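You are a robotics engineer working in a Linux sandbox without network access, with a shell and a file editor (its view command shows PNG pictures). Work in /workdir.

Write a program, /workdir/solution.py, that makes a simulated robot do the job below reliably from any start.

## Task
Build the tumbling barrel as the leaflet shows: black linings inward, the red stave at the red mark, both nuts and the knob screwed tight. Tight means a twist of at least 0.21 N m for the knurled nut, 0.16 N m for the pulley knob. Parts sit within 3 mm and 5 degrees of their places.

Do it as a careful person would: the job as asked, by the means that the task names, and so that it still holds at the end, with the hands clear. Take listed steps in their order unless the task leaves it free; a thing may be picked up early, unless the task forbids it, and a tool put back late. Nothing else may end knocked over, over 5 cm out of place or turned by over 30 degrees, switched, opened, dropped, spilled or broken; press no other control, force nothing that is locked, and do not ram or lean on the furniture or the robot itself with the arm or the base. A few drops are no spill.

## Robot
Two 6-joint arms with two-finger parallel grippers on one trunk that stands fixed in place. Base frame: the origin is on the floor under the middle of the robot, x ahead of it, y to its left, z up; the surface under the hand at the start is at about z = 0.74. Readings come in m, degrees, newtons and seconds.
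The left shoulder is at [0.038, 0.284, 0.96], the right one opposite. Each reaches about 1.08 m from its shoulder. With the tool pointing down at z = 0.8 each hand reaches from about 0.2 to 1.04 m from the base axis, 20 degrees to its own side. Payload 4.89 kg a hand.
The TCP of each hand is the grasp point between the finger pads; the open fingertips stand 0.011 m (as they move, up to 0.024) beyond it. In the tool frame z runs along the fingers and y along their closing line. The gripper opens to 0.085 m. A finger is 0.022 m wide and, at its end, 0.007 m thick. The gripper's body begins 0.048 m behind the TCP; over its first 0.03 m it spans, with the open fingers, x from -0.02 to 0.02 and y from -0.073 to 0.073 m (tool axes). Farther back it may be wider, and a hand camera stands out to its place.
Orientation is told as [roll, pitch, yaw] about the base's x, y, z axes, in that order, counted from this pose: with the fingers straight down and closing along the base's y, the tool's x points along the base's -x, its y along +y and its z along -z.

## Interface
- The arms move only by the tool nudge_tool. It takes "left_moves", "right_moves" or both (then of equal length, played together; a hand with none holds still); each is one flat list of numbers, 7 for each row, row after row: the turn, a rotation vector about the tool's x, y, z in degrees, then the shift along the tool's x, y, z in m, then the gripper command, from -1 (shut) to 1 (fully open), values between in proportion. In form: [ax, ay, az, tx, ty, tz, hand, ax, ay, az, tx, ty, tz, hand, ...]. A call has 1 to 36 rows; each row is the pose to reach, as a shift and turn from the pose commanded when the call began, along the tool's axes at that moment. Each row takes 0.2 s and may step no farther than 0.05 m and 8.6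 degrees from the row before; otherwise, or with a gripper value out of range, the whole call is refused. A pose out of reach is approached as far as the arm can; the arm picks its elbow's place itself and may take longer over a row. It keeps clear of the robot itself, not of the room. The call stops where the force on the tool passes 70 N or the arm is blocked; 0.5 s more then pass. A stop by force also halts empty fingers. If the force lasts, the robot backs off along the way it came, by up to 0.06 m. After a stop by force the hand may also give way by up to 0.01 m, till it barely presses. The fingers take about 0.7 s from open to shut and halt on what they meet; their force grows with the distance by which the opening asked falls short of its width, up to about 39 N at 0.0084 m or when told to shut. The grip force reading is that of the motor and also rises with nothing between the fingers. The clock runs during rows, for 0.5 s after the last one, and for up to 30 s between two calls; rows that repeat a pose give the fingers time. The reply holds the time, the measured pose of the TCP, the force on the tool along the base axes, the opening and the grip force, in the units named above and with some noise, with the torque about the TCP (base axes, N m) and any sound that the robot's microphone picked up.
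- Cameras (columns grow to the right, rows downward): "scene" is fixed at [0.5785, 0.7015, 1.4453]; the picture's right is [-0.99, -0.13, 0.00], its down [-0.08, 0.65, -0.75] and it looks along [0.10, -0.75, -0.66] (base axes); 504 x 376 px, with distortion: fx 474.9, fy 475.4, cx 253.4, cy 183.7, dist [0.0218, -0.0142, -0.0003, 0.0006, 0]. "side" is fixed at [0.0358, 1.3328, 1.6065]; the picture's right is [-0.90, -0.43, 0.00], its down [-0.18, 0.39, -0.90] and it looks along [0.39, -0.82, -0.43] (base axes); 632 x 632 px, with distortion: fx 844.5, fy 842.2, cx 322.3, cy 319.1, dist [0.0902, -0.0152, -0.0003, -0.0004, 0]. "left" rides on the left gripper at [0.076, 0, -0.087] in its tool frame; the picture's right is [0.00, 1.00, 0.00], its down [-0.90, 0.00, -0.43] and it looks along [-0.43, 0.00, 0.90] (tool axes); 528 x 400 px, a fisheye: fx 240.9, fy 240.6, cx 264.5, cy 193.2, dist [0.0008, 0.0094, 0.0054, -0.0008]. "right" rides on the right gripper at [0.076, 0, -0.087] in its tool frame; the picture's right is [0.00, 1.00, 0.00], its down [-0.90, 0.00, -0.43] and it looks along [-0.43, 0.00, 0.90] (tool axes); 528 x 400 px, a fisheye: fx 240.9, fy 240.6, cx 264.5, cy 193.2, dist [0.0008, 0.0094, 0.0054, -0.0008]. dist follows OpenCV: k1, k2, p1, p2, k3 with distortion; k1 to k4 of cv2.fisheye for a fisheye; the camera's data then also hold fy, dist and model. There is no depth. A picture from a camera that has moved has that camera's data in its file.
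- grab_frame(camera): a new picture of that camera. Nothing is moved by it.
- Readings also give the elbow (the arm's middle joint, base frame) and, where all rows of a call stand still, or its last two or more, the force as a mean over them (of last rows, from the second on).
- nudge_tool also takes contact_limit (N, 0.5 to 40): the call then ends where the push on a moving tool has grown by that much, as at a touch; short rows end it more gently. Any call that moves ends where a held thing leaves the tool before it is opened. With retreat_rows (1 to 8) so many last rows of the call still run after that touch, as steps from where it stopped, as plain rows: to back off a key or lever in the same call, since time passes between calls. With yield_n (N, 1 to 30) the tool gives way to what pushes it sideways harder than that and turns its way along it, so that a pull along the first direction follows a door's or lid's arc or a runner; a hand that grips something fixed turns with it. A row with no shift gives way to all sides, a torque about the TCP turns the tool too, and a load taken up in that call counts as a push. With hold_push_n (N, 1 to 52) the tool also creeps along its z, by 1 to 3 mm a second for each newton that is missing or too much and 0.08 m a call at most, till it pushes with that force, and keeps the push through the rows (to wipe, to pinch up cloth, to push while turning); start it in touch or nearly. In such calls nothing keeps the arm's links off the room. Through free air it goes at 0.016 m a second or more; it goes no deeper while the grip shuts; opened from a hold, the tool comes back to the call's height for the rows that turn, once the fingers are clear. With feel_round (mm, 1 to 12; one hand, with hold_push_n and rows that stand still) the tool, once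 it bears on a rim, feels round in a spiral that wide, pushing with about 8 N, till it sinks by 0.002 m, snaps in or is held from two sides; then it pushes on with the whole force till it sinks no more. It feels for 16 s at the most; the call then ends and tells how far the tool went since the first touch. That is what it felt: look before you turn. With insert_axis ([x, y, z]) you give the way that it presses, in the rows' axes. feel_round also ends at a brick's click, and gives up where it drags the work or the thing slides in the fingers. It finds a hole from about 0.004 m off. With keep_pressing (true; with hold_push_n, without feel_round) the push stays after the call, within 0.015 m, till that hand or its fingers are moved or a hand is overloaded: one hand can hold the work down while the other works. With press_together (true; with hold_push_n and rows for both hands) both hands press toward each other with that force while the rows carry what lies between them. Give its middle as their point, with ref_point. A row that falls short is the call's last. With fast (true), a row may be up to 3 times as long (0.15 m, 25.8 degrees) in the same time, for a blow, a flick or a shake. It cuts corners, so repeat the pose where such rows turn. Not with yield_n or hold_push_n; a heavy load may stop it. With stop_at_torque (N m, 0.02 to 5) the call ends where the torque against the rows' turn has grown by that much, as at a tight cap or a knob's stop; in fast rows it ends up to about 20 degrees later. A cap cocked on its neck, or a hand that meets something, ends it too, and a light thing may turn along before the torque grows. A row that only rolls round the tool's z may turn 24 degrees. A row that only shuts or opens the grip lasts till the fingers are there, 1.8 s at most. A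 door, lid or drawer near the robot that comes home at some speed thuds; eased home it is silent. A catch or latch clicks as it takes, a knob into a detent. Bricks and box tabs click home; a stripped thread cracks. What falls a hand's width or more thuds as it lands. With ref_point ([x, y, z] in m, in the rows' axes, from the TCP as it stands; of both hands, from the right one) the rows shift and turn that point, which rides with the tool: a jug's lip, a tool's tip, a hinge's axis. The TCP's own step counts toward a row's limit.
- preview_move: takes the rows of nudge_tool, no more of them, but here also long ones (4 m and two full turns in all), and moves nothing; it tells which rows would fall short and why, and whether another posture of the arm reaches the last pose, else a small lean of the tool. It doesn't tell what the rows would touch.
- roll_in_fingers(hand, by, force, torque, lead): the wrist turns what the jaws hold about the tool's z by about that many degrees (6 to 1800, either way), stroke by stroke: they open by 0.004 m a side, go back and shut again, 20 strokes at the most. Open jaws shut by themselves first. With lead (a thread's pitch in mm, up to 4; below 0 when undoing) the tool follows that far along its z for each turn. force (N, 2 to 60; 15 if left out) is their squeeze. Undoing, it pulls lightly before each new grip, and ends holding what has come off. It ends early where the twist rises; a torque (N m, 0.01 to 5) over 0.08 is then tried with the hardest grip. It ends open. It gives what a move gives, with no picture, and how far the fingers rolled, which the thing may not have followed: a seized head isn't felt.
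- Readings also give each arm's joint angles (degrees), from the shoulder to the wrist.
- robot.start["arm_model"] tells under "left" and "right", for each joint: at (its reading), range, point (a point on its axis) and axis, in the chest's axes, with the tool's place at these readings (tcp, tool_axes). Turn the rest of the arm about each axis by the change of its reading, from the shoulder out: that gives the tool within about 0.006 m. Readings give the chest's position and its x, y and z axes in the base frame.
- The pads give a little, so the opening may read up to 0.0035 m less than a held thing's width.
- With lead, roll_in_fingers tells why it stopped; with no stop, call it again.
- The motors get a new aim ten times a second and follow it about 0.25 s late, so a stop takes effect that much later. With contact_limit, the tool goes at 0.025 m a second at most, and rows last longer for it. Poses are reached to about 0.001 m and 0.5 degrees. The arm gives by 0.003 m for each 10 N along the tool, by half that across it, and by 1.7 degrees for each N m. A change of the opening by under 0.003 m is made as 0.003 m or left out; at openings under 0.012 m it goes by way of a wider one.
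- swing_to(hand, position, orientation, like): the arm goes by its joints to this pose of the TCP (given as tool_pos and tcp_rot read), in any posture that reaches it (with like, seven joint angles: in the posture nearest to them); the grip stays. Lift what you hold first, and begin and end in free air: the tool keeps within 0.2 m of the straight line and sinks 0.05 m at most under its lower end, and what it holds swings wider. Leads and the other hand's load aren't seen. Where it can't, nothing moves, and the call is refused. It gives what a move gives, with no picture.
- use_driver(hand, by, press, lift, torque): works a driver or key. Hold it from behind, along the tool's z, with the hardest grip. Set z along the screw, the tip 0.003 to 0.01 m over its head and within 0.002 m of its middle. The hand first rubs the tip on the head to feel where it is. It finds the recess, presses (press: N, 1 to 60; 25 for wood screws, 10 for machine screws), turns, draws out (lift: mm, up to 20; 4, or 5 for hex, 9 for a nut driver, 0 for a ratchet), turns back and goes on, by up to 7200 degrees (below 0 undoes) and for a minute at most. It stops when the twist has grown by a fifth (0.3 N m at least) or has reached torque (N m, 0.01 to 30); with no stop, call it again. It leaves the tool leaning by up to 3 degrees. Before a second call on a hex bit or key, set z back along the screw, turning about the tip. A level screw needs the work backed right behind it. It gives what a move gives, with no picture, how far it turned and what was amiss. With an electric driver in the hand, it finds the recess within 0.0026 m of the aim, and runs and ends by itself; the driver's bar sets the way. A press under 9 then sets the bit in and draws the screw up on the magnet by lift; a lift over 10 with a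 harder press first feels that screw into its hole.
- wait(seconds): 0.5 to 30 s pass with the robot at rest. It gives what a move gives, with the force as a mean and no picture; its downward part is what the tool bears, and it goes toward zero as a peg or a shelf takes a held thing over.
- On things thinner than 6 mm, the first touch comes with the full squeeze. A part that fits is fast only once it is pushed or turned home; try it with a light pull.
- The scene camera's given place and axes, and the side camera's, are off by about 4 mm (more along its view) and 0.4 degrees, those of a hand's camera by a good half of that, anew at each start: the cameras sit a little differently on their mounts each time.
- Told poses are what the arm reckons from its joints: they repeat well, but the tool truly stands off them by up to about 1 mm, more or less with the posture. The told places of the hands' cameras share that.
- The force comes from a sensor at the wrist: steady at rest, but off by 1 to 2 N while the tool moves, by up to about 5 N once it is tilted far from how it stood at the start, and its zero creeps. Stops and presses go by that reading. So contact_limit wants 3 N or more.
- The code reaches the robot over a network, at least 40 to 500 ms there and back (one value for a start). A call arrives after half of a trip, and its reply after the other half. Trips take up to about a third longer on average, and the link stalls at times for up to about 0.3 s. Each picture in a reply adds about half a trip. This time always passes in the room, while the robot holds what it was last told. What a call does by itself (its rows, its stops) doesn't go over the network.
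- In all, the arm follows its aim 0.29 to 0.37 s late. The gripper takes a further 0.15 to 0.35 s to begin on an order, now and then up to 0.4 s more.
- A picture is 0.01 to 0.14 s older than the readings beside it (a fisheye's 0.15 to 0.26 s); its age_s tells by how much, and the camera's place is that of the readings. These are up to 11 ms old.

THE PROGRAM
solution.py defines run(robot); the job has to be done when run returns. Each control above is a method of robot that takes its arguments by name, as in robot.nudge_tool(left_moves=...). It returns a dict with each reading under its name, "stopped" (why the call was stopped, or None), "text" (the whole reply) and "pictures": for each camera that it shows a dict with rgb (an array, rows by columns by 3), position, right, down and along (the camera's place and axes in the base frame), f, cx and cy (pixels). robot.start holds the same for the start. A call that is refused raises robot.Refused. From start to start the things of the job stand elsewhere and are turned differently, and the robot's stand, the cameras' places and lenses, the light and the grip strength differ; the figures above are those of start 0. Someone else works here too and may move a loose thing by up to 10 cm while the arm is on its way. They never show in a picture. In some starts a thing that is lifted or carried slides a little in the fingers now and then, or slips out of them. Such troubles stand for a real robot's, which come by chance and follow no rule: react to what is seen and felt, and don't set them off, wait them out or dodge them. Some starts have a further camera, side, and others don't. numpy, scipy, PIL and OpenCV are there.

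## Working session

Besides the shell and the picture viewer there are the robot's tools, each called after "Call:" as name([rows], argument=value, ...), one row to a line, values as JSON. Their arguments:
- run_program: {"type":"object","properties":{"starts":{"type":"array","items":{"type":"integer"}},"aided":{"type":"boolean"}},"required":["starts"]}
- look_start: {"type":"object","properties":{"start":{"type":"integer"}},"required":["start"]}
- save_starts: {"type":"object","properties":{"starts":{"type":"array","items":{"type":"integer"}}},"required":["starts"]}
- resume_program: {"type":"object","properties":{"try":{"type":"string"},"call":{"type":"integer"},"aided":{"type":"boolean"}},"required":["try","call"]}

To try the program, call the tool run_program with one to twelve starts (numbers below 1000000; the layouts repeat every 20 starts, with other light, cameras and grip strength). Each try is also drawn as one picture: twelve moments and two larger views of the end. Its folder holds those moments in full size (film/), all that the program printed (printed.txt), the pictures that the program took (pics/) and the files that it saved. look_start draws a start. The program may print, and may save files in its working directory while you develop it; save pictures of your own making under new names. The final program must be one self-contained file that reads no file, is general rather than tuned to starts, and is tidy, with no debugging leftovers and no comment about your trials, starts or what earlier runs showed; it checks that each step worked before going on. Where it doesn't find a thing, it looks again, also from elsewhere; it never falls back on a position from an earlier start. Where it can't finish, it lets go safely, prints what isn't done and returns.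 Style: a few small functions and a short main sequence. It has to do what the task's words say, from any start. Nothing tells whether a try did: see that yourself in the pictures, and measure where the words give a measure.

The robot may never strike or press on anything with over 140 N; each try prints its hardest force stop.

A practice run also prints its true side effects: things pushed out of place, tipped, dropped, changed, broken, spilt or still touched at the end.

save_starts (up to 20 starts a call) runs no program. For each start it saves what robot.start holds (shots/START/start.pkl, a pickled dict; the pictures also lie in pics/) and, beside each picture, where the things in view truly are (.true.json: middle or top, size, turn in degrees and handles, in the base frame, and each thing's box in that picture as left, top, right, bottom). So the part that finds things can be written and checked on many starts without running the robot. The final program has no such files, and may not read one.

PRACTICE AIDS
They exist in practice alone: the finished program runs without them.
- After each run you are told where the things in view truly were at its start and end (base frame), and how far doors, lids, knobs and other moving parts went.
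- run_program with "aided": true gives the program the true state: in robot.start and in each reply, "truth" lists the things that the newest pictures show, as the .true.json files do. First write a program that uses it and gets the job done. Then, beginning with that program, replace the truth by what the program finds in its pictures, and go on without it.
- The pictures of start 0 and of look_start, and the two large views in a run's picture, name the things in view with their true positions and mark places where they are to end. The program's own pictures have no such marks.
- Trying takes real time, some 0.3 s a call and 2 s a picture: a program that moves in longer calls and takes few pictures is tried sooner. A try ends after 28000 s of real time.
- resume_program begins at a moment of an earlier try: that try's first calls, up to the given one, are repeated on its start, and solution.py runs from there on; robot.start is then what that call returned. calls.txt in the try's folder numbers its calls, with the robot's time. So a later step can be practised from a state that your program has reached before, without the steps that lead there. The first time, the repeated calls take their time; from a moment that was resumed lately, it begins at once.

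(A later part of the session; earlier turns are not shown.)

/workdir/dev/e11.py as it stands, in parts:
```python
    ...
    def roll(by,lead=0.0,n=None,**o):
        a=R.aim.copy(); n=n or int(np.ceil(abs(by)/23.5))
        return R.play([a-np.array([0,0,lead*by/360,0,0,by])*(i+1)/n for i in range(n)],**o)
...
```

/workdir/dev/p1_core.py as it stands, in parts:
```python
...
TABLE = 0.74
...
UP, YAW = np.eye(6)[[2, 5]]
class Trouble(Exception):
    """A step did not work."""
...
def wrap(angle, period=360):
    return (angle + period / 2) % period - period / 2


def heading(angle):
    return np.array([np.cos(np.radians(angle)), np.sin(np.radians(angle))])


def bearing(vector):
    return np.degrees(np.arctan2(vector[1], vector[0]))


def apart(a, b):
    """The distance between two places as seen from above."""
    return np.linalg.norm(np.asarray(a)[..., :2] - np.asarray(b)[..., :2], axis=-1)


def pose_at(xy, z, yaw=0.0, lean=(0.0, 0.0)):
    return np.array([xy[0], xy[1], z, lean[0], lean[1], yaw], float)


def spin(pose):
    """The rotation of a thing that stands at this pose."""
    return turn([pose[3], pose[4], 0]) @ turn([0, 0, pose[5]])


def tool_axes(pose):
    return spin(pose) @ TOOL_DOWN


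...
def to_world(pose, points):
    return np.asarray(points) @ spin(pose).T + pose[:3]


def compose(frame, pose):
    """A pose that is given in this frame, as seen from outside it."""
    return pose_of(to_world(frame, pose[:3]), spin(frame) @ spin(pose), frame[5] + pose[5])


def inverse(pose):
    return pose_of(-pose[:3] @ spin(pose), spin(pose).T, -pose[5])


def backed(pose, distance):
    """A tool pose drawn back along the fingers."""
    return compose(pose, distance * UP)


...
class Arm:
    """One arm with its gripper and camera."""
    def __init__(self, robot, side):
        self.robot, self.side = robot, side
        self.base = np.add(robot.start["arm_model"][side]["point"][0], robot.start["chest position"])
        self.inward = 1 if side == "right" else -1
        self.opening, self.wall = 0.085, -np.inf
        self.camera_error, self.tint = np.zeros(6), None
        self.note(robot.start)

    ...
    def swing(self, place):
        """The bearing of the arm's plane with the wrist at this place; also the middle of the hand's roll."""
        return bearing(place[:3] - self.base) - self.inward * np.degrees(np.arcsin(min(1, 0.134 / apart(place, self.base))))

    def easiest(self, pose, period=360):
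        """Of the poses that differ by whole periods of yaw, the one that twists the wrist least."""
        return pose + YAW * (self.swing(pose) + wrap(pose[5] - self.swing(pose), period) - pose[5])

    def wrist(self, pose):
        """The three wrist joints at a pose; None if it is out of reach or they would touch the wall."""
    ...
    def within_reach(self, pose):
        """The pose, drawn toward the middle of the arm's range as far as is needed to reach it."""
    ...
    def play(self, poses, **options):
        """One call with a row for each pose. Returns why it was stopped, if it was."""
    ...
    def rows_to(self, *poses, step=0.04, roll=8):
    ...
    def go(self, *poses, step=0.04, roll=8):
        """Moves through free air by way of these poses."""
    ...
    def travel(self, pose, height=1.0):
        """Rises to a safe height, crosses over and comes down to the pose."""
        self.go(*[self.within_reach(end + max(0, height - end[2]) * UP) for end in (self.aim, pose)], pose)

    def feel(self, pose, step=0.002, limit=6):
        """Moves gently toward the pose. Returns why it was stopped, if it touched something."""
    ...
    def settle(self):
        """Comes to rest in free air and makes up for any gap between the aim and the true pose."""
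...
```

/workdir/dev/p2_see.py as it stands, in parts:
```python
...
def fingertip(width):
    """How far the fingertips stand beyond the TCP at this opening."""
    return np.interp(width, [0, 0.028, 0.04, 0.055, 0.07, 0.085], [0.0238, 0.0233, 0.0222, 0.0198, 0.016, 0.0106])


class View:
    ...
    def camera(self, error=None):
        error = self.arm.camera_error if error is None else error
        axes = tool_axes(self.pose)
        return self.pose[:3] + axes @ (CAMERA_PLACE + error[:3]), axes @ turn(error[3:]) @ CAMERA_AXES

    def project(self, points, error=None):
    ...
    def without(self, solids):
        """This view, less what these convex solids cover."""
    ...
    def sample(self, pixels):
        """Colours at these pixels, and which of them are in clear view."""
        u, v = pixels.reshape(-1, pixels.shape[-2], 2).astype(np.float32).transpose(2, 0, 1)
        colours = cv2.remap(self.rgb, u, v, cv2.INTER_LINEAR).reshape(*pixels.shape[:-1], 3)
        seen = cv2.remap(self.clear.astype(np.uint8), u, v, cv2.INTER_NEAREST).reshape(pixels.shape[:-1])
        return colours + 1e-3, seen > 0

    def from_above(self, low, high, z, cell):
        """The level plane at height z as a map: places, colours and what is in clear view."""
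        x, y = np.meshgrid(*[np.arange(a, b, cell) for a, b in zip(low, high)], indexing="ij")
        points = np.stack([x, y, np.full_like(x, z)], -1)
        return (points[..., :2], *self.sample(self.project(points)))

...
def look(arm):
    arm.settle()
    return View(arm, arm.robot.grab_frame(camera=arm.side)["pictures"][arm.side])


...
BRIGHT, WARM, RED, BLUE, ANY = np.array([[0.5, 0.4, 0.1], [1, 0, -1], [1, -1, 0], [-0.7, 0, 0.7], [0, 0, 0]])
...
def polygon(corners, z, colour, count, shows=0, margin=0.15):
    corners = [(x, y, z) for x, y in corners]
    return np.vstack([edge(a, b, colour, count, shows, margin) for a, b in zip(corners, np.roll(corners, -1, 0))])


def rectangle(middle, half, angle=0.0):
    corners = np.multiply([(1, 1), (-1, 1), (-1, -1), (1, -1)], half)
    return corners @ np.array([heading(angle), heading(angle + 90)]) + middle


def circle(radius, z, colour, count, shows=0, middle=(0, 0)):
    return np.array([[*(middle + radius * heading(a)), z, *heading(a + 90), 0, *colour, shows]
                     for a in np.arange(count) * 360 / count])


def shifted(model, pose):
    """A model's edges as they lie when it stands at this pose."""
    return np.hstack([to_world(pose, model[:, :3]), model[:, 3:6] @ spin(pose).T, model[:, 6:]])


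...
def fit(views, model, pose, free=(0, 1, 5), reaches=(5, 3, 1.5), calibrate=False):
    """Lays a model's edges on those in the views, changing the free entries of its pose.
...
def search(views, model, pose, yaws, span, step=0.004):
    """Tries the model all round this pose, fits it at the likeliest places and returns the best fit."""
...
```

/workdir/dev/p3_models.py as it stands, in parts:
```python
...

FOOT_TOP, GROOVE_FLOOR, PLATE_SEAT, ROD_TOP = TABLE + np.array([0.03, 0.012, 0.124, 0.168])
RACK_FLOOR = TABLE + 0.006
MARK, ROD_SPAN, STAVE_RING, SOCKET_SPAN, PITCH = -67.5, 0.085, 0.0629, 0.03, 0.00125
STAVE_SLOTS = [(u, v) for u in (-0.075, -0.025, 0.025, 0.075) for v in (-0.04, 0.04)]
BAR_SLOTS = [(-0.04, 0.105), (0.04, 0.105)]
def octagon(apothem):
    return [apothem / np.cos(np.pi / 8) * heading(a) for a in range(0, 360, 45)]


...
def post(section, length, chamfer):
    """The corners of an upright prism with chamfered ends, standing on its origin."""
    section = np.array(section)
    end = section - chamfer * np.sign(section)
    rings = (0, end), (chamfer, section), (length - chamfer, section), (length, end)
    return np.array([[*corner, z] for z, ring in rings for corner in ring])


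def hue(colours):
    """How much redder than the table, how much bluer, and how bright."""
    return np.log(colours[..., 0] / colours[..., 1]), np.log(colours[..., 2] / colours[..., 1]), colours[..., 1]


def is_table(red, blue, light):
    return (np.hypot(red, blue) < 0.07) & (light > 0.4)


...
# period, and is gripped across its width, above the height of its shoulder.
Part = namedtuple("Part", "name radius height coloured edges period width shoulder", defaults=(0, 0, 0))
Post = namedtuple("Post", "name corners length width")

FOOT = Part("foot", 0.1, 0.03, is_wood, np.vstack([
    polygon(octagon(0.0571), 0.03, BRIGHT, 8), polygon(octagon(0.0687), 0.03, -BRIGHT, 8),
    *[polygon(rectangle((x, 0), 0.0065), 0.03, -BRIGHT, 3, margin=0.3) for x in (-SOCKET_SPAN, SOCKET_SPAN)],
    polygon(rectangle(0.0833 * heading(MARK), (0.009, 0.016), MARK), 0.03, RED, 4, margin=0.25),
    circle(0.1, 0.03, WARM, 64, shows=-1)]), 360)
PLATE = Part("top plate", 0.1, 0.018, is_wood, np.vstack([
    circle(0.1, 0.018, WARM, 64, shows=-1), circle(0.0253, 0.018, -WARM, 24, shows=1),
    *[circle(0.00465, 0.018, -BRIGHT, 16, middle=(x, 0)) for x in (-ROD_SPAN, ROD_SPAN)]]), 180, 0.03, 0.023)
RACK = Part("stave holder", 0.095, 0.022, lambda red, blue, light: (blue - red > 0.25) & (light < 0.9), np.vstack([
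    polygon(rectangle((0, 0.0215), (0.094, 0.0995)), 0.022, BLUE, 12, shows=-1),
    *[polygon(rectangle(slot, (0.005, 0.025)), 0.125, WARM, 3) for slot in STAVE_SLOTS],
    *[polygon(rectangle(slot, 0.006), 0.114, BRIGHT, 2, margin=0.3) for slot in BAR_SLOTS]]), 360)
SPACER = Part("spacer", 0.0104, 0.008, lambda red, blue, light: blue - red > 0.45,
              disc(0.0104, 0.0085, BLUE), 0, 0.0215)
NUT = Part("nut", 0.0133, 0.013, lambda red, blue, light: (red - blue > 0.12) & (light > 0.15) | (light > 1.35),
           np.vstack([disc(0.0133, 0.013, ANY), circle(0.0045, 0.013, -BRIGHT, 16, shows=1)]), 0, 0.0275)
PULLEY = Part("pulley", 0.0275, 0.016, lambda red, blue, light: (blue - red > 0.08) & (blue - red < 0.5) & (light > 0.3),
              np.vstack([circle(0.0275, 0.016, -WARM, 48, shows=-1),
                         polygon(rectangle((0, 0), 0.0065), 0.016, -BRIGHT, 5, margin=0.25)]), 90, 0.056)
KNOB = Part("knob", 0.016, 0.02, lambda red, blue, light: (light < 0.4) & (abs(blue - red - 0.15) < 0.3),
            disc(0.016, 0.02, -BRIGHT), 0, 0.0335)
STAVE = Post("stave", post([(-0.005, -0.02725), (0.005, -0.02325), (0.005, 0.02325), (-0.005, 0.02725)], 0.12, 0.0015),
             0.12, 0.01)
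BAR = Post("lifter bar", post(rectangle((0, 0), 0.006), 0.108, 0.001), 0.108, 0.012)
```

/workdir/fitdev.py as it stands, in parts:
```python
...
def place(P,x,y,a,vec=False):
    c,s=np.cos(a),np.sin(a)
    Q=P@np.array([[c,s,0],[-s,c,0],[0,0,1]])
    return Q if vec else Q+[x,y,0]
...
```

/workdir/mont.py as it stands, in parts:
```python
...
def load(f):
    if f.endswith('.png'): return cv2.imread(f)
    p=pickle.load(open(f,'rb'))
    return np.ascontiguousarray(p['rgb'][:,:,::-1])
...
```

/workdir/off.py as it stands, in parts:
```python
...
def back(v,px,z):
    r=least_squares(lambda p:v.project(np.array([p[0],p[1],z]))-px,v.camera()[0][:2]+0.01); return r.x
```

```bash
cd /workdir && python3 - <<'E'
s=open('dev/p3_models.py').read()
s=s.replace('''FOOT_TOP, GROOVE_FLOOR, PLATE_SEAT, ROD_TOP = TABLE + np.array([0.03, 0.012, 0.124, 0.168])
RACK_FLOOR = TABLE + 0.006
''','''# Heights over the table.
RACK_FLOOR, GROOVE_FLOOR, FOOT_TOP, PLATE_SEAT, ROD_TOP, SHAFT_TOP = 0.006, 0.012, 0.03, 0.124, 0.168, 0.196
''')
s=s.replace('''STAVE_SLOTS = [''','''RACK_BASE = (0, 0.0215), (0.094, 0.0995)
STAVE_SLOTS = [''')
s=s.replace('''shoulder", defaults=(0, 0, 0))''','''shoulder", defaults=(0, 0))''')
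s=s.replace('''Post = namedtuple("Post", "name corners length width")''','''Post = namedtuple("Post", "name corners top length period width")''')
i=s.index('RACK = Part'); j=s.index('SPACER = Part')
s=s[:i]+'''RACK = Part("stave holder", 0.095, 0.022, lambda red, blue, light: (blue - red > 0.25) & (light < 0.9),
            polygon(rectangle(*RACK_BASE), 0.022, BLUE, 12, shows=-1), 360)
'''+s[j:]
s=s.replace("BLUE), 0, 0.0215)","BLUE), 5, 0.0215)").replace("shows=1)]), 0, 0.0275)","shows=1)]), 5, 0.0275)").replace("-BRIGHT), 0, 0.0335)","-BRIGHT), 5, 0.0335)")
i=s.index('STAVE = Post')
s=s[:i]+'''STAVE = Post("stave", post([(-0.005, -0.02725), (0.005, -0.02325), (0.005, 0.02325), (-0.005, 0.02725)], 0.12, 0.0015),
             polygon(rectangle((0, 0), (0.005, 0.025)), 0.119, WARM, 3), 0.12, 360, 0.01)
BAR = Post("lifter bar", post(rectangle((0, 0), 0.006), 0.108, 0.001),
           polygon(rectangle((0, 0), 0.006), 0.108, BRIGHT, 2, margin=0.3), 0.108, 180, 0.012)
'''
open('dev/p3_models.py','w').write(s)
E
cat > dev/p4_find.py <<'E'


# ---------------------------------------------------------------- finding things

MAP_LOW, MAP_HIGH, CELL = np.array([0.25, -0.85]), np.array([1.25, 0.6]), 0.0025
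PARKING = {"left": (0.35, 0.45), "right": (0.35, -0.35)}
LOOKOUTS = {"left": [(0.6, 0.22), (0.84, 0.2)], "right": [(0.55, -0.33), (0.84, -0.33), (0.8, -0.05), (0.55, 0.0)]}
Block = namedtuple("Block", "pose radius height half", defaults=((0, 0),))


def share(mask, inner, outer):
    """For each cell of a map, the share of a ring round it that lies in the mask."""
    steps = np.arange(-int(outer / CELL), int(outer / CELL) + 1) * CELL
    distance = np.hypot(*np.meshgrid(steps, steps))
    ring = ((distance >= inner) & (distance <= outer)).astype(np.float32)
    return cv2.filter2D(mask.astype(np.float32), -1, ring / ring.sum(), borderType=cv2.BORDER_CONSTANT)


def spots(views, part):
    """Where a patch of the part's colour and size lies on the table: (score, pose), best first."""
    found = []
    for view in views:
        places, colours, seen = view.from_above(MAP_LOW, MAP_HIGH, TABLE + 0.7 * part.height, CELL)
        inside, around = part.coloured(*hue(colours)) & seen, is_table(*hue(colours)) & seen
        rim = part.radius + 0.003 + 0.3 * part.height
        score = share(inside, 0.4 * part.radius, 0.9 * part.radius) * share(around, rim, rim + 0.008 + 0.1 * rim)
        score = cv2.GaussianBlur(score, (0, 0), 0.1 * part.radius / CELL)
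        score /= 1 + 2 * apart(places, view.camera()[0]) ** 2
        for cell in zip(*np.nonzero((score > 0.08) & (score == ndimage.maximum_filter(score, 15)))):
            found.append((score[cell], pose_at(places[cell], TABLE)))
    kept = []
    for score, pose in sorted(found, key=lambda spot: -spot[0]):
        if all(apart(pose, other) > 1.5 * part.radius for _, other in kept):
            kept.append((score, pose))
    return kept


def find_large(views, part, edges, span, least):
    """The pose at which the model fits best, of the places where the part's colour shows; or None."""
    fits = [search([min(views, key=lambda view: apart(view.camera()[0], pose))], edges, pose,
                   range(0, part.period, 5), span) for _, pose in spots(views, part)[:3]]
    pose, match = max(fits, key=lambda found: found[1], default=(None, 0))
    return pose if match > least else None


def gap_to(block, points):
    local = (points - block.pose[:3]) @ spin(block.pose)
    aside = np.linalg.norm(np.maximum(np.abs(local[..., :2]) - block.half, 0), axis=-1) - block.radius
    return np.hypot(np.maximum(aside, 0), np.maximum(local[..., 2] - block.height, 0))


class Bench:
    """What is known of the table and of the things on it."""

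    def __init__(self):
        self.foot = self.rack = None
        self.stock = [(BAR, pose_at(slot, RACK_FLOOR)) for slot in BAR_SLOTS]
        self.stock += [(STAVE, pose_at(slot, RACK_FLOOR)) for slot in STAVE_SLOTS]
        self.wanted = [PLATE, SPACER, SPACER, NUT, NUT, PULLEY, KNOB]
        self.loose, self.built, self.ever_bare = [], [], False

    def rack_edges(self):
        return np.vstack([RACK.edges] + [shifted(kind.top, slot) for kind, slot in self.stock])

    def barrel_edges(self):
        """The foot's edges; once the top plate is on, its own and those of the topmost parts on it."""
        parts = [(kind, seat) for kind, seat in self.built if isinstance(kind, Part)]
        edges = FOOT.edges if not parts else np.zeros((0, 10))
        for kind, seat in parts:
            edges = np.vstack([edges[apart(edges, seat) > kind.radius + 0.001], shifted(kind.edges, seat)])
        return edges

    def posts(self):
        """The corners of each stave and bar that hides some of the foot."""
        if any(kind is PLATE for kind, _ in self.built):
            return []
        return [to_world(compose(self.foot, seat), kind.corners) for kind, seat in self.built]

    def blocks(self, but=None):
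        """Simple solids that cover the known things."""
        blocks = [Block(compose(self.rack, pose_at(RACK_BASE[0], 0)), 0, 0.13 if self.stock else 0.022, RACK_BASE[1])]
        blocks += [Block(pose, part.radius, part.height) for part, pose in self.loose if pose is not but]
        blocks += [Block(pose, 0.026, 0.072) for part, pose in self.loose if pose is not but and part is PLATE]
        if self.foot is not but:
            blocks.append(Block(self.foot, 0.1, PLATE_SEAT + PLATE.height if self.built else FOOT_TOP))
        return blocks + [Block(compose(self.foot, pose_at((x, 0), 0)), 0.005, ROD_TOP) for x in (-ROD_SPAN, ROD_SPAN)]

    def room(self, points, but=None):
        """How far each point is from the nearest thing that stands on the table."""
        cells = np.moveaxis((points[..., :2] - MAP_LOW) / CELL, -1, 0)
        to_tall = ndimage.map_coordinates(self.to_tall, cells, order=0, mode="nearest")
        return np.min([to_tall] + [gap_to(block, points) for block in self.blocks(but)], 0)

    def read_large(self, views):
        """Finds the foot and the stave holder, if they are not known yet. Returns whether both are."""
        if self.foot is None:
            self.foot = find_large(views, FOOT, FOOT.edges, 0.012, 0.5)
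        if self.rack is None:
            self.rack = find_large(views, RACK, self.rack_edges(), 0.072, 0.27)
        return self.foot is not None and self.rack is not None

    def read_loose(self, views):
        """Finds the parts that still lie on the table. Each place goes to the part that suits it best."""
        plate = find_large(views, PLATE, PLATE.edges, 0.012, 0.55) if PLATE in self.wanted else None
        self.loose = [(PLATE, plate)] if plate is not None and apart(plate, self.foot) > 0.15 else []
        found = [(score, part, pose) for part in (SPACER, NUT, PULLEY, KNOB) if part in self.wanted
                 for score, pose in spots(views, part) if score > 0.35 and apart(pose, self.foot) > 0.1]
        for _, part, pose in sorted(found, key=lambda spot: -spot[0]):
            if sum(kind is part for kind, _ in self.loose) < self.wanted.count(part) \
                    and all(apart(pose, other) > max(kind.radius, part.radius) for kind, other in self.loose):
                self.loose.append((part, pose))

    def read_table(self, views):
        """Finds the table's front and right edges, and where tall things such as the leaflet stand."""
        maps = [view.from_above(MAP_LOW, MAP_HIGH, TABLE, CELL) for view in views]
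        bare = np.any([is_table(*hue(colours)) & seen for _, colours, seen in maps], 0)
        labels, _ = ndimage.label(ndimage.binary_opening(bare, iterations=3))
        self.ever_bare |= labels == np.bincount(labels[labels > 0]).argmax()
        self.front, self.wall = MAP_LOW + CELL * np.array([np.argmax(self.ever_bare.sum(k) > 80) for k in (1, 0)])
        points = np.insert(maps[0][0], 2, TABLE, -1)
        unknown = ~self.ever_bare & (points[..., 0] > self.front)
        unknown &= np.min([gap_to(block, points) for block in self.blocks()], 0) > 0.015
        self.to_tall = CELL * ndimage.distance_transform_edt(ndimage.distance_transform_edt(unknown) * CELL < 0.03) - 0.03


def park(arm):
    arm.travel(pose_at(PARKING[arm.side], 1.06), 1.06)


def overview(arm, again=0):
    """Views of the table from above; from other places each time that it is taken again."""
    views, yaw = [], (0, 70, -70, 140)[again % 4]
    for x, y in LOOKOUTS[arm.side]:
        arm.travel(arm.within_reach(pose_at((x, y + 0.07 * (again % 4) * arm.inward), 1.06, yaw)), 1.06)
        views.append(look(arm))
    return views


def survey(left, right, bench):
    """Finds everything on the table."""
    for again in range(3):
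        views = overview(left, again)
        park(left)
        views += overview(right, again)
        if bench.read_large(views):
            bench.read_loose(views)
            bench.read_table(views)
            right.wall = bench.wall
            return
        park(right)
    raise Trouble("the barrel's foot or the stave holder is not to be seen")


def place_of(arm, bench, part):
    """Where such a part lies; the table is looked over again while none is known."""
    for again in range(4):
        known = [pose for kind, pose in bench.loose if kind is part]
        if known:
            return min(known, key=lambda pose: apart(pose, arm.base))
        views = overview(arm, again)
        bench.read_loose(views)
        bench.read_table(views)
    raise Trouble(f"the {part.name} is not to be seen")


def carried_solids(arm):
    """The corners of what the hand holds."""
    if arm.load is None:
        return []
    kind, held = arm.load
    corners = kind.corners if isinstance(kind, Post) else post(octagon(kind.radius), kind.height + 0.001, 0)
    return [to_world(compose(arm.pose, held), corners)]


def measure_barrel(arm, bench, calibrate=False):
    """Looks at the barrel from three sides and updates its pose. Calibrating also measures the camera's mount."""
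    for _ in range(3):
        views, middle = [], bearing(bench.foot[:3] - arm.base)
        for turned, z, ahead in ((-85, 0.94, 0.03), (0, 1.02, -0.06), (85, 0.94, 0.03)):
            z, ahead = (z, ahead) if calibrate else (1.05, -0.04)
            arm.travel(arm.within_reach(pose_at(bench.foot[:2] + ahead * heading(middle + turned), z, middle + turned)), z)
            views.append(look(arm).without(carried_solids(arm)))
        pose, match = fit([view.without(bench.posts()) for view in views], bench.barrel_edges(), bench.foot,
                          reaches=(14, 9, 5, 3, 1.5, 1.5) if calibrate else (5, 3, 1.5), calibrate=calibrate)
        if match > (0.6 if calibrate else 0.45) and apart(pose, bench.foot) < 0.02:
            bench.foot = pose
            return
        bench.foot, _ = search(views, bench.barrel_edges(), bench.foot, range(-45, 46, 5), 0.12)
    raise Trouble("the barrel is not to be seen")


def barrel_has_moved(bench, view):
    pose, match = fit([view.without(carried_solids(view.arm) + bench.posts())], bench.barrel_edges(), bench.foot)
    return match < 0.3 or apart(pose, bench.foot) > 0.0015 or abs(pose[5] - bench.foot[5]) > 1.2


def measure_rack(arm, bench):
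    """Looks down at the stave holder and updates its pose."""
    for again in range(4):
        yaw = (0, 0, 90, -90)[again]
        arm.travel(arm.within_reach(pose_at(bench.rack[:2] + 0.05 * heading(yaw), 1.02, yaw)))
        view = look(arm)
        pose, match = fit([view], bench.rack_edges(), bench.rack, reaches=(6, 4, 2.5, 1.5))
        if match > 0.35:
            bench.rack = pose
            return
        pose, match = search([view], bench.rack_edges(), bench.rack, range(-45, 46, 5), 0.12)
        if match > 0.27:
            bench.rack = pose
    raise Trouble("the stave holder is not to be seen")
E
cat > dev/p5_hand.py <<'E'


# ---------------------------------------------------------------- picking up and putting down

def clearance(arm, bench, pose, opening, but):
    """How far the hand and wrist keep from the table and all but one thing on it; -1 if out of reach."""
    joints = arm.wrist(pose)
    if joints is None or arm.wrist(backed(pose, 0.06)) is None:
        return -1
    half, tip = opening / 2, fingertip(opening)
    fingers = [(x, side * (half + 0.006), tip - 0.008, 0.008) for x in (-0.005, 0.005) for side in (1, -1)]
    fingers += [(0, side * (half + 0.012), tip - 0.035, 0.018) for side in (1, -1)]
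    body = [(0, y, -0.065, 0.024) for y in (-0.052, 0, 0.052)] + [(0, 0, z, 0.04) for z in (-0.11, -0.15, -0.19)]
    spheres = np.array(fingers + body + [(0.076, 0, -0.097, 0.028)])
    points = np.vstack([spheres[:, :3] @ tool_axes(pose).T + pose[:3], joints])
    room = np.minimum(bench.room(points, but), points[:, 1] - bench.wall)
    room[len(fingers):] = np.minimum(room, points[:, 2] - TABLE)[len(fingers):]
    return np.min(room - [*spheres[:, 3], 0.06, 0.06, 0.06])


def best_of(arm, bench, poses, opening, but):
    """Of these tool poses, the one with room enough that twists the wrist least, and its clearance."""
    rated = [(pose, clearance(arm, bench, pose, opening, but)) for pose in map(arm.easiest, poses)]
    return max(rated, key=lambda option: min(option[1], 0.02) - 2e-5 * abs(option[0][5] - arm.swing(option[0])))


def grasp_at(part, pose, yaw, lean):
    """The tool pose that has the part between the pads, with the fingertips just over its shoulder."""
    tip, leant = fingertip(part.width), pose_at((0, 0), 0, 0, (0, lean))
    pad = to_world(leant, [0.011 * lean / 45, 0, 0.005 - tip])
    height = part.shoulder + 0.0015 + np.abs(heading(lean)) @ [tip, 0.011]
    return compose(pose_at(pose, TABLE + height, yaw), leant - [pad[0], 0, 0, 0, 0, 0])


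def plan_grasp(arm, bench, part, pose):
    """A grasp from straight above, or a leaning one where reach or room ask for it."""
    options = []
    for lean in (0, 15, 25, 35):
        yaws = pose[5] + np.array([-90, 90]) if part is PLATE and not lean else range(0, 360, 10)
        poses = [grasp_at(part, pose, yaw, side) for yaw in yaws for side in {lean, -lean}]
        options.append(best_of(arm, bench, poses, part.width + 0.022, pose))
        if options[-1][1] > 0.006:
            break
    grasp, room = max(options, key=lambda option: option[1])
    if room < -0.003:
        raise Trouble(f"there is no room to take the {part.name}")
    return grasp


def sight(view, part, pose):
    """The exact pose of a part that lies near this one; None if it is not there."""
    yaws = range(-10, 11, 5) if part is PLATE else range(0, part.period, 5)
    pose, match = search([view], part.edges, pose, yaws, 0.012, 0.002)
    ring = circle(0.65 * part.radius, part.height, ANY, 24)[:, :3]
    colours, seen = view.sample(view.project(to_world(pose, ring)))
    return pose if match > 0.35 and np.sum(part.coloured(*hue(colours)) & seen) > 0.4 * seen.sum() else None


def close_on(arm, kind, grasp, pose):
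    """Goes down to the grasp, grips the thing that stands at this pose and lifts it a little."""
    arm.go(backed(grasp, 0.03))
    if arm.feel(grasp, step=0.005, limit=8):
        raise Trouble(f"something is in the way to the {kind.name}")
    if abs(arm.grip(0) - kind.width) > 0.003:
        raise Trouble(f"the fingers missed the {kind.name}")
    held = compose(inverse(arm.pose), pose)
    arm.load = kind, held * [1, 0, 1, 1, 1, 1]
    arm.go(grasp + 0.025 * UP, step=0.01)


def pick_up(arm, bench, part, pose):
    """Takes the part that was seen at this pose from the table."""
    grasp = plan_grasp(arm, bench, part, pose)
    bench.loose = [item for item in bench.loose if item[1] is not pose]
    arm.opening = part.width + 0.022
    arm.travel(backed(grasp, 0.06))
    seen = sight(look(arm), part, pose)
    if seen is None:
        bench.loose.clear()
        raise Trouble(f"the {part.name} is no longer where it was")
    close_on(arm, part, grasp + pose_at(seen - pose, 0), seen)


def let_go(arm, spread=0.014):
    arm.grip(arm.width + spread)
    arm.load = None
    arm.go(arm.within_reach(backed(arm.aim, 0.05)))


def free_spot(arm, bench, part, near, avoid=()):
    """The nearest bare place with room to work at."""
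    steps = np.arange(-0.4, 0.41, 0.01)
    points = np.stack(np.meshgrid(near[0] + steps, near[1] + steps, [TABLE]), -1).reshape(-1, 3)
    room = np.min([bench.room(points)] + [gap_to(block, points) for block in avoid], 0) - part.radius
    good = (points[:, 0] > bench.front + part.radius + 0.025) & (points[:, 1] > bench.wall + 0.21)
    good &= (apart(points, arm.base) > 0.36) & (apart(points, arm.base) < 0.84) & (points[:, 1] < 0.35)
    return points[np.argmax(np.minimum(room, 0.07) - 0.02 * apart(points, near) - ~good)]


def set_aside(arm, bench, avoid=()):
    """Puts the held part down at a free place."""
    part, held = arm.load
    pose = compose(arm.aim, held)
    pose = pose_at(free_spot(arm, bench, part, pose, avoid), TABLE, pose[5])
    poses = [compose(pose + yaw * YAW, inverse(held)) for yaw in range(0, 360, 15)]
    target, _ = best_of(arm, bench, poses, part.width + 0.014, None)
    arm.travel(target + 0.025 * UP)
    arm.feel(target - 0.004 * UP)
    bench.loose.append((part, pose_at(compose(arm.pose, held), TABLE, compose(arm.pose, held)[5])))
    let_go(arm)


def fetch(arm, bench, part):
    """Gets a part into the upright hand; one that had to be taken at a lean is first put somewhere better."""
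    for _ in range(3):
        pick_up(arm, bench, part, place_of(arm, bench, part))
        if np.linalg.norm(arm.aim[3:5]) < 5:
            return
        set_aside(arm, bench)
        pick_up(arm, bench, *bench.loose[-1])
        if np.linalg.norm(arm.aim[3:5]) < 5:
            return
    raise Trouble(f"the {part.name} cannot be taken from above")


def draw_post(arm, bench, kind, slot, seat):
    """Takes a stave or bar from its slot, from the side that suits its seat in the foot."""
    goal = compose(bench.foot, seat)
    side = -90 if abs(wrap(goal[5] - 90 - arm.swing(goal))) < 90 or kind is BAR else 90
    grip = compose(slot, pose_at((0, 0), kind.length + 0.002, side))
    arm.opening = 0.034
    arm.travel(arm.within_reach(arm.easiest(compose(bench.rack, grip)) + 0.06 * UP), 0.96)
    pose, match = fit([look(arm)], bench.rack_edges(), bench.rack)
    if match < 0.25 or apart(pose, bench.rack) > 0.003:
        raise Trouble("the stave holder is no longer where it was")
    close_on(arm, kind, arm.easiest(compose(bench.rack, grip)), compose(bench.rack, slot))
    arm.load = kind, compose(inverse(grip), slot)
    bench.stock = [item for item in bench.stock if item[1] is not slot]


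# ---------------------------------------------------------------- fitting and screwing

def tool_for(arm, bench, seat, roll=0):
    """The tool pose that brings the held thing to its seat in the barrel, with the wrist near this roll."""
    kind, held = arm.load
    poses = [arm.easiest(compose(compose(bench.foot, seat + yaw * YAW), inverse(held))) for yaw in range(0, 360, kind.period)]
    return min(poses, key=lambda pose: abs(pose[5] - arm.swing(pose) - roll))


def line_up(arm, bench, seat, height, roll=0):
    """Carries the held thing over its seat and makes sure of the barrel's place. Returns the tool pose at the seat."""
    target = tool_for(arm, bench, seat, roll)
    arm.travel(arm.within_reach(target + (height - target[2]) * UP), height)
    view = look(arm)
    if arm.load[0] is not PLATE and barrel_has_moved(bench, view):
        measure_barrel(arm, bench)
        target = tool_for(arm, bench, seat, roll)
        arm.travel(arm.within_reach(target + (height - target[2]) * UP), height)
    return target


def press_home(arm, target, slack=0.002):
    """Lowers the held thing until it rests at the target; where it catches on a rim, feels for the way in."""
    for spiral in (0, 0, 3, 6):
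        if spiral:
            arm.play([arm.aim] * 3, hold_push_n=8, feel_round=spiral)
        arm.feel(arm.aim + (target[2] - 0.004 - arm.aim[2]) * UP)
        if abs(arm.width - arm.load[0].width) > 0.003:
            break
        if arm.pose[2] < target[2] + slack:
            return
    raise Trouble(f"the {arm.load[0].name} does not go home")


def regrip(arm, part):
    """Takes a new grip with the wrist wound back. Returns what the twist reads with the fingers free."""
    arm.grip(part.width + 0.009)
    arm.go(arm.aim + (arm.swing(arm.aim) + 155 - arm.aim[5]) * YAW, roll=23.5)
    arm.settle()
    zero = arm.twist
    if abs(arm.grip(0) - part.width) > 0.003:
        raise Trouble(f"the fingers missed the {part.name}")
    return zero


def screw(arm, part, twist, most=9 * 360, free=0):
    """Turns the gripped part clockwise until it resists with this twist, or by the most.

    It is run down quickly over the angle known to be free. Returns the angle turned and the last twist.
    """
    turned, felt, zero = 0, 0, arm.twist
    while felt < twist and turned < most:
        left = arm.aim[5] - arm.swing(arm.aim) + 155
        if left < 25:
            zero, left = regrip(arm, part), 310
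        by = max(free - turned, 40) if felt < 0.06 else np.clip((twist - felt) / 0.007, 4, 30)
        start, end = arm.aim[5], arm.aim - min(by, left, most - turned + 1) * (YAW + PITCH / 360 * UP)
        arm.play(arm.rows_to(end, roll=23.5 if by > 40 else 14), **({"stop_at_torque": 0.12} if by > 40 else {}))
        turned, felt = turned + start - arm.aim[5], arm.twist - zero
    return turned, felt
E
cat > dev/p6_steps.py <<'E'


# ---------------------------------------------------------------- the steps

def bring_foot_near(left, right, bench):
    """Slides the foot to where both hands can work over it, if it stands too far away."""
    def reach(places):
        return np.maximum(apart(places, left.base), apart(places, right.base))

    measure_barrel(right, bench, calibrate=True)
    while reach(bench.foot) > 0.795:
        steps = np.arange(-0.2, 0.2, 0.005)
        goals = bench.foot[:3] + np.stack(np.meshgrid(steps, steps, [0.0]), -1).reshape(-1, 3)
        goals = goals[(reach(goals) < 0.785) & (goals[:, 0] > bench.front + 0.105)]
        ways = np.linspace(bench.foot[:3], goals, 6)[1:]
        large = [block for block in bench.blocks(bench.foot) if block.radius > 0.09 or any(block.half)]
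        room = np.min([gap_to(block, ways) for block in large], (0, 1)) - 0.1
        crowd = sum(apart(ways, pose).min(0) < 0.15 for part, pose in bench.loose if part is not PLATE)
        best = np.argmax(10 * np.minimum(room, 0.03) - apart(goals, bench.foot) - 0.03 * crowd)
        in_the_way = [item for item in bench.loose if item[0] is not PLATE and apart(ways[:, best], item[1]).min() < 0.15]
        for part, pose in in_the_way:
            pick_up(right, bench, part, pose)
            set_aside(right, bench, [Block(pose_at(place, TABLE), 0.1, 0.1) for place in ways[:, best]])
        if in_the_way:
            measure_barrel(right, bench)
        slide_foot(right, bench, goals[best])
        measure_barrel(right, bench, calibrate=True)


def slide_foot(arm, bench, goal):
    """Slides the foot over the table, with one finger in its groove and one on its rim."""
    grips = [compose(bench.foot, pose_at(0.085 * heading(angle), 0.0465, angle + side))
             for angle in (-112.5, -67.5, 67.5, 112.5) for side in (-90, 90)]
    shift = pose_at(goal[:2] - bench.foot[:2], 0)
    ahead = [grip for grip in grips if (grip - bench.foot) @ shift > 0]
    grip, room = best_of(arm, bench, ahead, 0.037, bench.foot)
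    arm.opening = 0.037
    arm.travel(grip + 0.03 * UP)
    if barrel_has_moved(bench, look(arm)) or arm.feel(grip, step=0.004, limit=8) or abs(arm.grip(0) - 0.0305) > 0.003:
        raise Trouble("the fingers missed the foot's rim")
    arm.go(grip + shift, step=0.01)
    bench.foot = bench.foot + shift
    let_go(arm, 0.0065)


def set_post(arm, bench, kind, slot, seat):
    """Moves a bar or stave from the holder to its seat. A stave comes in from outside, between its neighbours."""
    if arm.load is None:
        draw_post(arm, bench, kind, slot, seat)
    target = line_up(arm, bench, seat, 1.04)
    mouth = target + (FOOT_TOP - GROOVE_FLOOR + 0.004) * UP
    outside = pose_at(0.004 * heading(bearing(target - bench.foot)), 0) * (kind is STAVE)
    arm.go(arm.within_reach(mouth + outside + 0.144 * UP), mouth + outside + 0.125 * UP)
    if arm.feel(mouth + outside, step=0.005, limit=8):
        raise Trouble(f"something is in the way of the {kind.name}")
    arm.go(mouth)
    press_home(arm, target, 0.003)
    let_go(arm)
    bench.built.append((kind, seat))


def put_on(arm, bench, part, seat, mouth, roll=0, slack=0.002):
    """Fetches a part and lowers it from the height of the mouth to its seat. The hand keeps hold of it."""
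    fetch(arm, bench, part)
    target = line_up(arm, bench, seat, 1.0, roll)
    arm.go(target + (mouth + 0.005 - seat[2]) * UP)
    arm.settle()
    press_home(arm, target, slack)
    bench.wanted.remove(part)
    bench.built.append((part, seat))


def drop_on(arm, bench, part, seat, mouth):
    if part is PLATE:
        measure_barrel(arm, bench)
    put_on(arm, bench, part, seat, mouth)
    let_go(arm)


def start_nut(arm, bench, x):
    """Runs a nut most of the way down its rod. Tight on one side alone, it would tip the top plate."""
    put_on(arm, bench, NUT, pose_at((x, 0), ROD_TOP - 0.01), ROD_TOP, roll=150)
    turned, _ = screw(arm, NUT, 0.1, most=5 * 360, free=5 * 360)
    bench.built[-1] = NUT, pose_at((x, 0), NUT_SEAT)
    let_go(arm)
    if turned < 4 * 360:
        raise Trouble("the nut jams on its rod")


def tighten_nut(arm, bench, x, twist):
    seat = pose_at((x, 0), NUT_SEAT)
    for _ in range(2):
        grasp = grasp_at(NUT, compose(bench.foot, seat), 0, 0) + NUT_SEAT * UP
        grasp[5] = arm.swing(grasp) + 155
        arm.opening = NUT.width + 0.014
        arm.travel(arm.within_reach(grasp + 0.08 * UP), 0.99)
        if not barrel_has_moved(bench, look(arm)):
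            break
        measure_barrel(arm, bench)
    arm.go(grasp + 0.025 * UP)
    if arm.feel(grasp, step=0.005, limit=8) or abs(arm.grip(0) - NUT.width) > 0.003:
        raise Trouble("the fingers missed the nut")
    _, felt = screw(arm, NUT, twist, most=3 * 360)
    let_go(arm)
    if felt < twist:
        raise Trouble("the nut does not get tight")


def screw_on_knob(arm, bench):
    put_on(arm, bench, KNOB, pose_at((0, 0), SHAFT_TOP - 0.0065), SHAFT_TOP, roll=150)
    turned, felt = screw(arm, KNOB, 0.24, free=5 * 360)
    let_go(arm)
    if turned < 4 * 360 or felt < 0.24:
        raise Trouble("the knob does not screw down")


def turn_to_posts(left, right, bench):
    park(right)
    left.opening = 0.085
    measure_barrel(left, bench, calibrate=True)
    measure_rack(left, bench)


def plan(left, right, bench):
    """The job as a list of steps: what each is called, the arm that does it and the call."""
    rods = (-ROD_SPAN, ROD_SPAN)
    seats = [pose_at((x, 0), GROOVE_FLOOR, 90) for x in (-SOCKET_SPAN, SOCKET_SPAN)]
    seats += [pose_at(STAVE_RING * heading(angle), GROOVE_FLOOR, angle + 180) for angle in MARK + 45 * np.arange(8)]
    return [
        ("finding the parts", right, survey, left, right, bench),
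        ("bringing the foot within reach", right, bring_foot_near, left, right, bench),
        ("finding the staves", left, turn_to_posts, left, right, bench),
        *[(f"a {kind.name}", left, set_post, left, bench, kind, slot, seat) for (kind, slot), seat in zip(bench.stock, seats)],
        ("clearing the left hand", left, park, left),
        ("the top plate", right, drop_on, right, bench, PLATE, pose_at((0, 0), PLATE_SEAT), ROD_TOP),
        *[("a spacer", right, drop_on, right, bench, SPACER, pose_at((x, 0), SPACER_SEAT), ROD_TOP) for x in rods],
        *[("a nut", right, start_nut, right, bench, x) for x in rods],
        *[("tightening a nut", right, tighten_nut, right, bench, x, twist)
          for x, twist in zip(rods * 3, (0.07, 0.1, 0.29, 0.29, 0.27))],
        ("the pulley", right, drop_on, right, bench, PULLEY, pose_at((0, 0), PULLEY_SEAT), SHAFT_TOP),
        ("the knob", right, screw_on_knob, right, bench),
        ("clearing the right hand", right, park, right)]


def recover(arm, bench):
    """Gets the hand clear after a step that went wrong, and looks at things anew."""
    if arm.load is not None and abs(arm.width - arm.load[0].width) > 0.003:
        arm.load = None
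    if arm.load is None and arm.opening < arm.width + 0.003:
        arm.grip(arm.width + 0.012)
    arm.go(arm.within_reach(arm.aim + 0.03 * UP), step=0.01)
    arm.travel(arm.within_reach(pose_at(arm.aim, 1.05, arm.aim[5])), 1.05)
    if arm.load is not None and isinstance(arm.load[0], Part):
        set_aside(arm, bench)
    if arm.load is None:
        arm.opening = 0.085
    measure_barrel(arm, bench)
    if arm.side == "left" and arm.load is None:
        measure_rack(arm, bench)


def carry_out(step, bench):
    _, arm, action, *arguments = step
    for _ in range(3):
        try:
            return action(*arguments)
        except Trouble as trouble:
            print(f"{step[0]}: {trouble}; trying again")
            recover(arm, bench)
    return action(*arguments)


def run(robot):
    left, right, bench = Arm(robot, "left"), Arm(robot, "right"), Bench()
    steps = plan(left, right, bench)
    for index, step in enumerate(steps):
        try:
            carry_out(step, bench)
        except (Trouble, robot.Refused) as trouble:
            print(f"Stopped: {trouble}. Not done: {', '.join(name for name, *_ in steps[index:])}.")
            return
    print("The barrel is built.")
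E
python3 - <<'E'
s=open('/workdir/dev/p3_models.py').read()
s=s.replace('''RACK_FLOOR, GROOVE_FLOOR, FOOT_TOP, PLATE_SEAT, ROD_TOP, SHAFT_TOP = 0.006, 0.012, 0.03, 0.124, 0.168, 0.196
''','''RACK_FLOOR, GROOVE_FLOOR, FOOT_TOP, ROD_TOP, SHAFT_TOP = 0.006, 0.012, 0.03, 0.168, 0.196
PLATE_SEAT, SPACER_SEAT, NUT_SEAT, PULLEY_SEAT = 0.124, 0.142, 0.1505, 0.166
''')
open('/workdir/dev/p3_models.py','w').write(s)
s=open('/workdir/dev/p1_core.py').read()
s=s.replace("self.opening, self.wall = 0.085, -np.inf","self.opening, self.load, self.wall = 0.085, None, -np.inf")
open('/workdir/dev/p1_core.py','w').write(s)
E
cat runs/017_start11/printed.txt | head -30 | cut -c1-170; python3 -c "
import json;T=json.load(open('/workdir/shots/11/pics/000_scene.true.json'));print(T.keys());print(T['things'][0]);print([t for t in T['things'] if 'stave' in t['name']][0])"
```

```text
pulley [   0.5004   -0.4338    0.74      0.        0.     -119.0005] 0.9038461538461539
  near [-0.2991 -0.5442  0.0817] 0.6923076923076923
  grip r 718.1 [ 502.1 -434.   763.3] [-0.1 -0.2  0.1] err [ 1.7 -0.2  2. ] [-0.1 -0.2  0.1] F [ 0.8  0.5 -0.3] T [-0.07  0.13  0.04] w 0.056 
  0.026 r 730.5 [616.1  16.6 958.6] [ 0.2  0.  30.4] err [-0.2  0.1 28.3] [ 0.22  0.01 -0.03] F [ 0.2 -0.5 -0.8] T [0.08 0.03 0.03] w 0.056 
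  0.02 r 732.1 [616.4  16.6 952.5] [ 0.2  0.  30.4] err [ 0.1  0.1 22.2] [ 0.22  0.01 -0.03] F [0.1 0.5 0.1] T [-0.07  0.    0.04] w 0.056 
  0.013 r 733.7 [616.3  16.4 945.5] [ 0.2  0.  30.4] err [ 0.  -0.1 15.2] [ 0.22  0.01 -0.03] F [ 0.7  0.2 -1. ] T [-0.03  0.1   0.04] w 0.056 
  0.01 r 734.9 [616.2  16.5 943.2] [ 0.2  0.  30.4] err [-0.1 -0.  12.9] [ 0.22  0.01 -0.03] F [ 0.5 -0.1 -1. ] T [0.02 0.06 0.04] w 0.056 
  0.005 r 736.3 [617.   17.1 937.3] [ 0.3 -0.1 30.4] err [0.7 0.6 7. ] [ 0.27 -0.07 -0.03] F [ 1.3  0.8 -0.6] T [ 0.11 -0.04  0.02] w 0.056 
  0.001 r 737.7 [617.1  17.2 933.9] [ 0.2  0.  30.4] err [0.8 0.7 3.6] [ 0.22  0.01 -0.03] F [ 1.   0.6 -0.5] T [-0.03  0.02  0.03] w 0.056 
  -0.001 r 738.9 [616.9  17.1 931.4] [ 0.2  0.  30.4] err [0.6 0.6 1.1] [ 0.22  0.01 -0.03] F [ 0.7  0.3 -1. ] T [0.02 0.02 0.03] w 0.056 
knob [   0.8578   -0.3265    0.74      0.        0.     -119.    ] 0.53125
  near [-1.1564 -1.4259  0.    ] 0.59375
  grip r 754.3 [ 859.4 -325.6  767.3] [ 0.1 -0.1  0.2] err [1.6 0.9 2.7] [ 0.1 -0.1  0.2] F [ 0.9  0.8 -0.1] T [-0.09  0.12  0.04] w 0.0341 
  -0.001 r 768.1 [616.8  16.8 965. ] [  0.1  -0.2 165.3] err [0.5 0.3 1.7] [ 0.14 -0.24  0.3 ] F [0.6 0.6 0.1] T [-0.08  0.09  0.04] w 0.0341 
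  -0.003 r 769.3 [616.5  16.6 963.2] [  0.1  -0.2 165.3] err [ 0.2  0.1 -0.1] [ 0.14 -0.24  0.3 ] F [-0.3  0.6 -0.1] T [-0.09  0.02  0.04] w 0.0341 
  down r 771.0 [615.7  17.  961.8] [  0.1  -0.2 165.3] err [-0.6  0.5 -1.5] [ 0.14 -0.24  0.3 ] F [-0.5  0.8  0.2] T [-0.08  0.06  0.04] w 0.0341 stopped in row 5 (right 
checkpoint knobon 771.0
0 0.9616 0.0341 0.00/2/1 0.01/1/0 0.01/1/-1 0.00/1/-1 0.01/2/2 0.01/2/3
1 0.9601 0.0328 0.03/0/0 0.04/3/-0 0.03/3/0 0.04/2/-1 0.03/3/1 0.03/0/0
2 0.9584 0.0341 0.03/1/-0 0.03/3/-0 0.03/3/0 0.03/3/-0 0.04/1/0 0.03/2/0
3 0.9578 0.0335 0.04/1/1 0.04/1/3 0.04/2/3 0.03/3/2 0.04/0/2 0.04/1/3
4 0.9564 0.0331 0.04/1/0 0.03/1/-0 0.03/2/-1 0.04/3/-0 0.03/0/1 0.04/0/-0
5 0.9552 0.0341 0.04/0/0 0.04/1/-0 0.04/0/1 0.03/1/0 0.03/0/0 0.04/0/2
6 0.9537 0.0328 0.04/1/0 0.05/1/-0 0.04/0/-0 0.04/0/-0 0.04/1/-0 0.04/0/0
7 0.9527 0.0341 0.03/1/0 0.04/1/3 0.04/1/3 0.04/1/3 0.03/1/3 0.03/1/3
8 0.9518 0.0328 0.03/1/0 0.04/1/-0 0.29/1/-1
0.31
dict_keys(['time_s', 'things'])
{'name': 'barrel foot', 'centre': [0.616, 0.016, 0.824], 'size': [0.2, 0.2, 0.168], 'yaw': -88.0, 'tilt': 0, 'foot_top_z': [0.74, 0.908], 'box': [169, 100, 266, 226]}
{'name': 'barrel stave', 'centre': [0.533, 0.294, 0.806], 'size': [0.055, 0.01, 0.12], 'yaw': 82.0, 'tilt': 0, 'foot_top_z': [0.746, 0.866], 'box': [243, 246, 257, 315]}
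```

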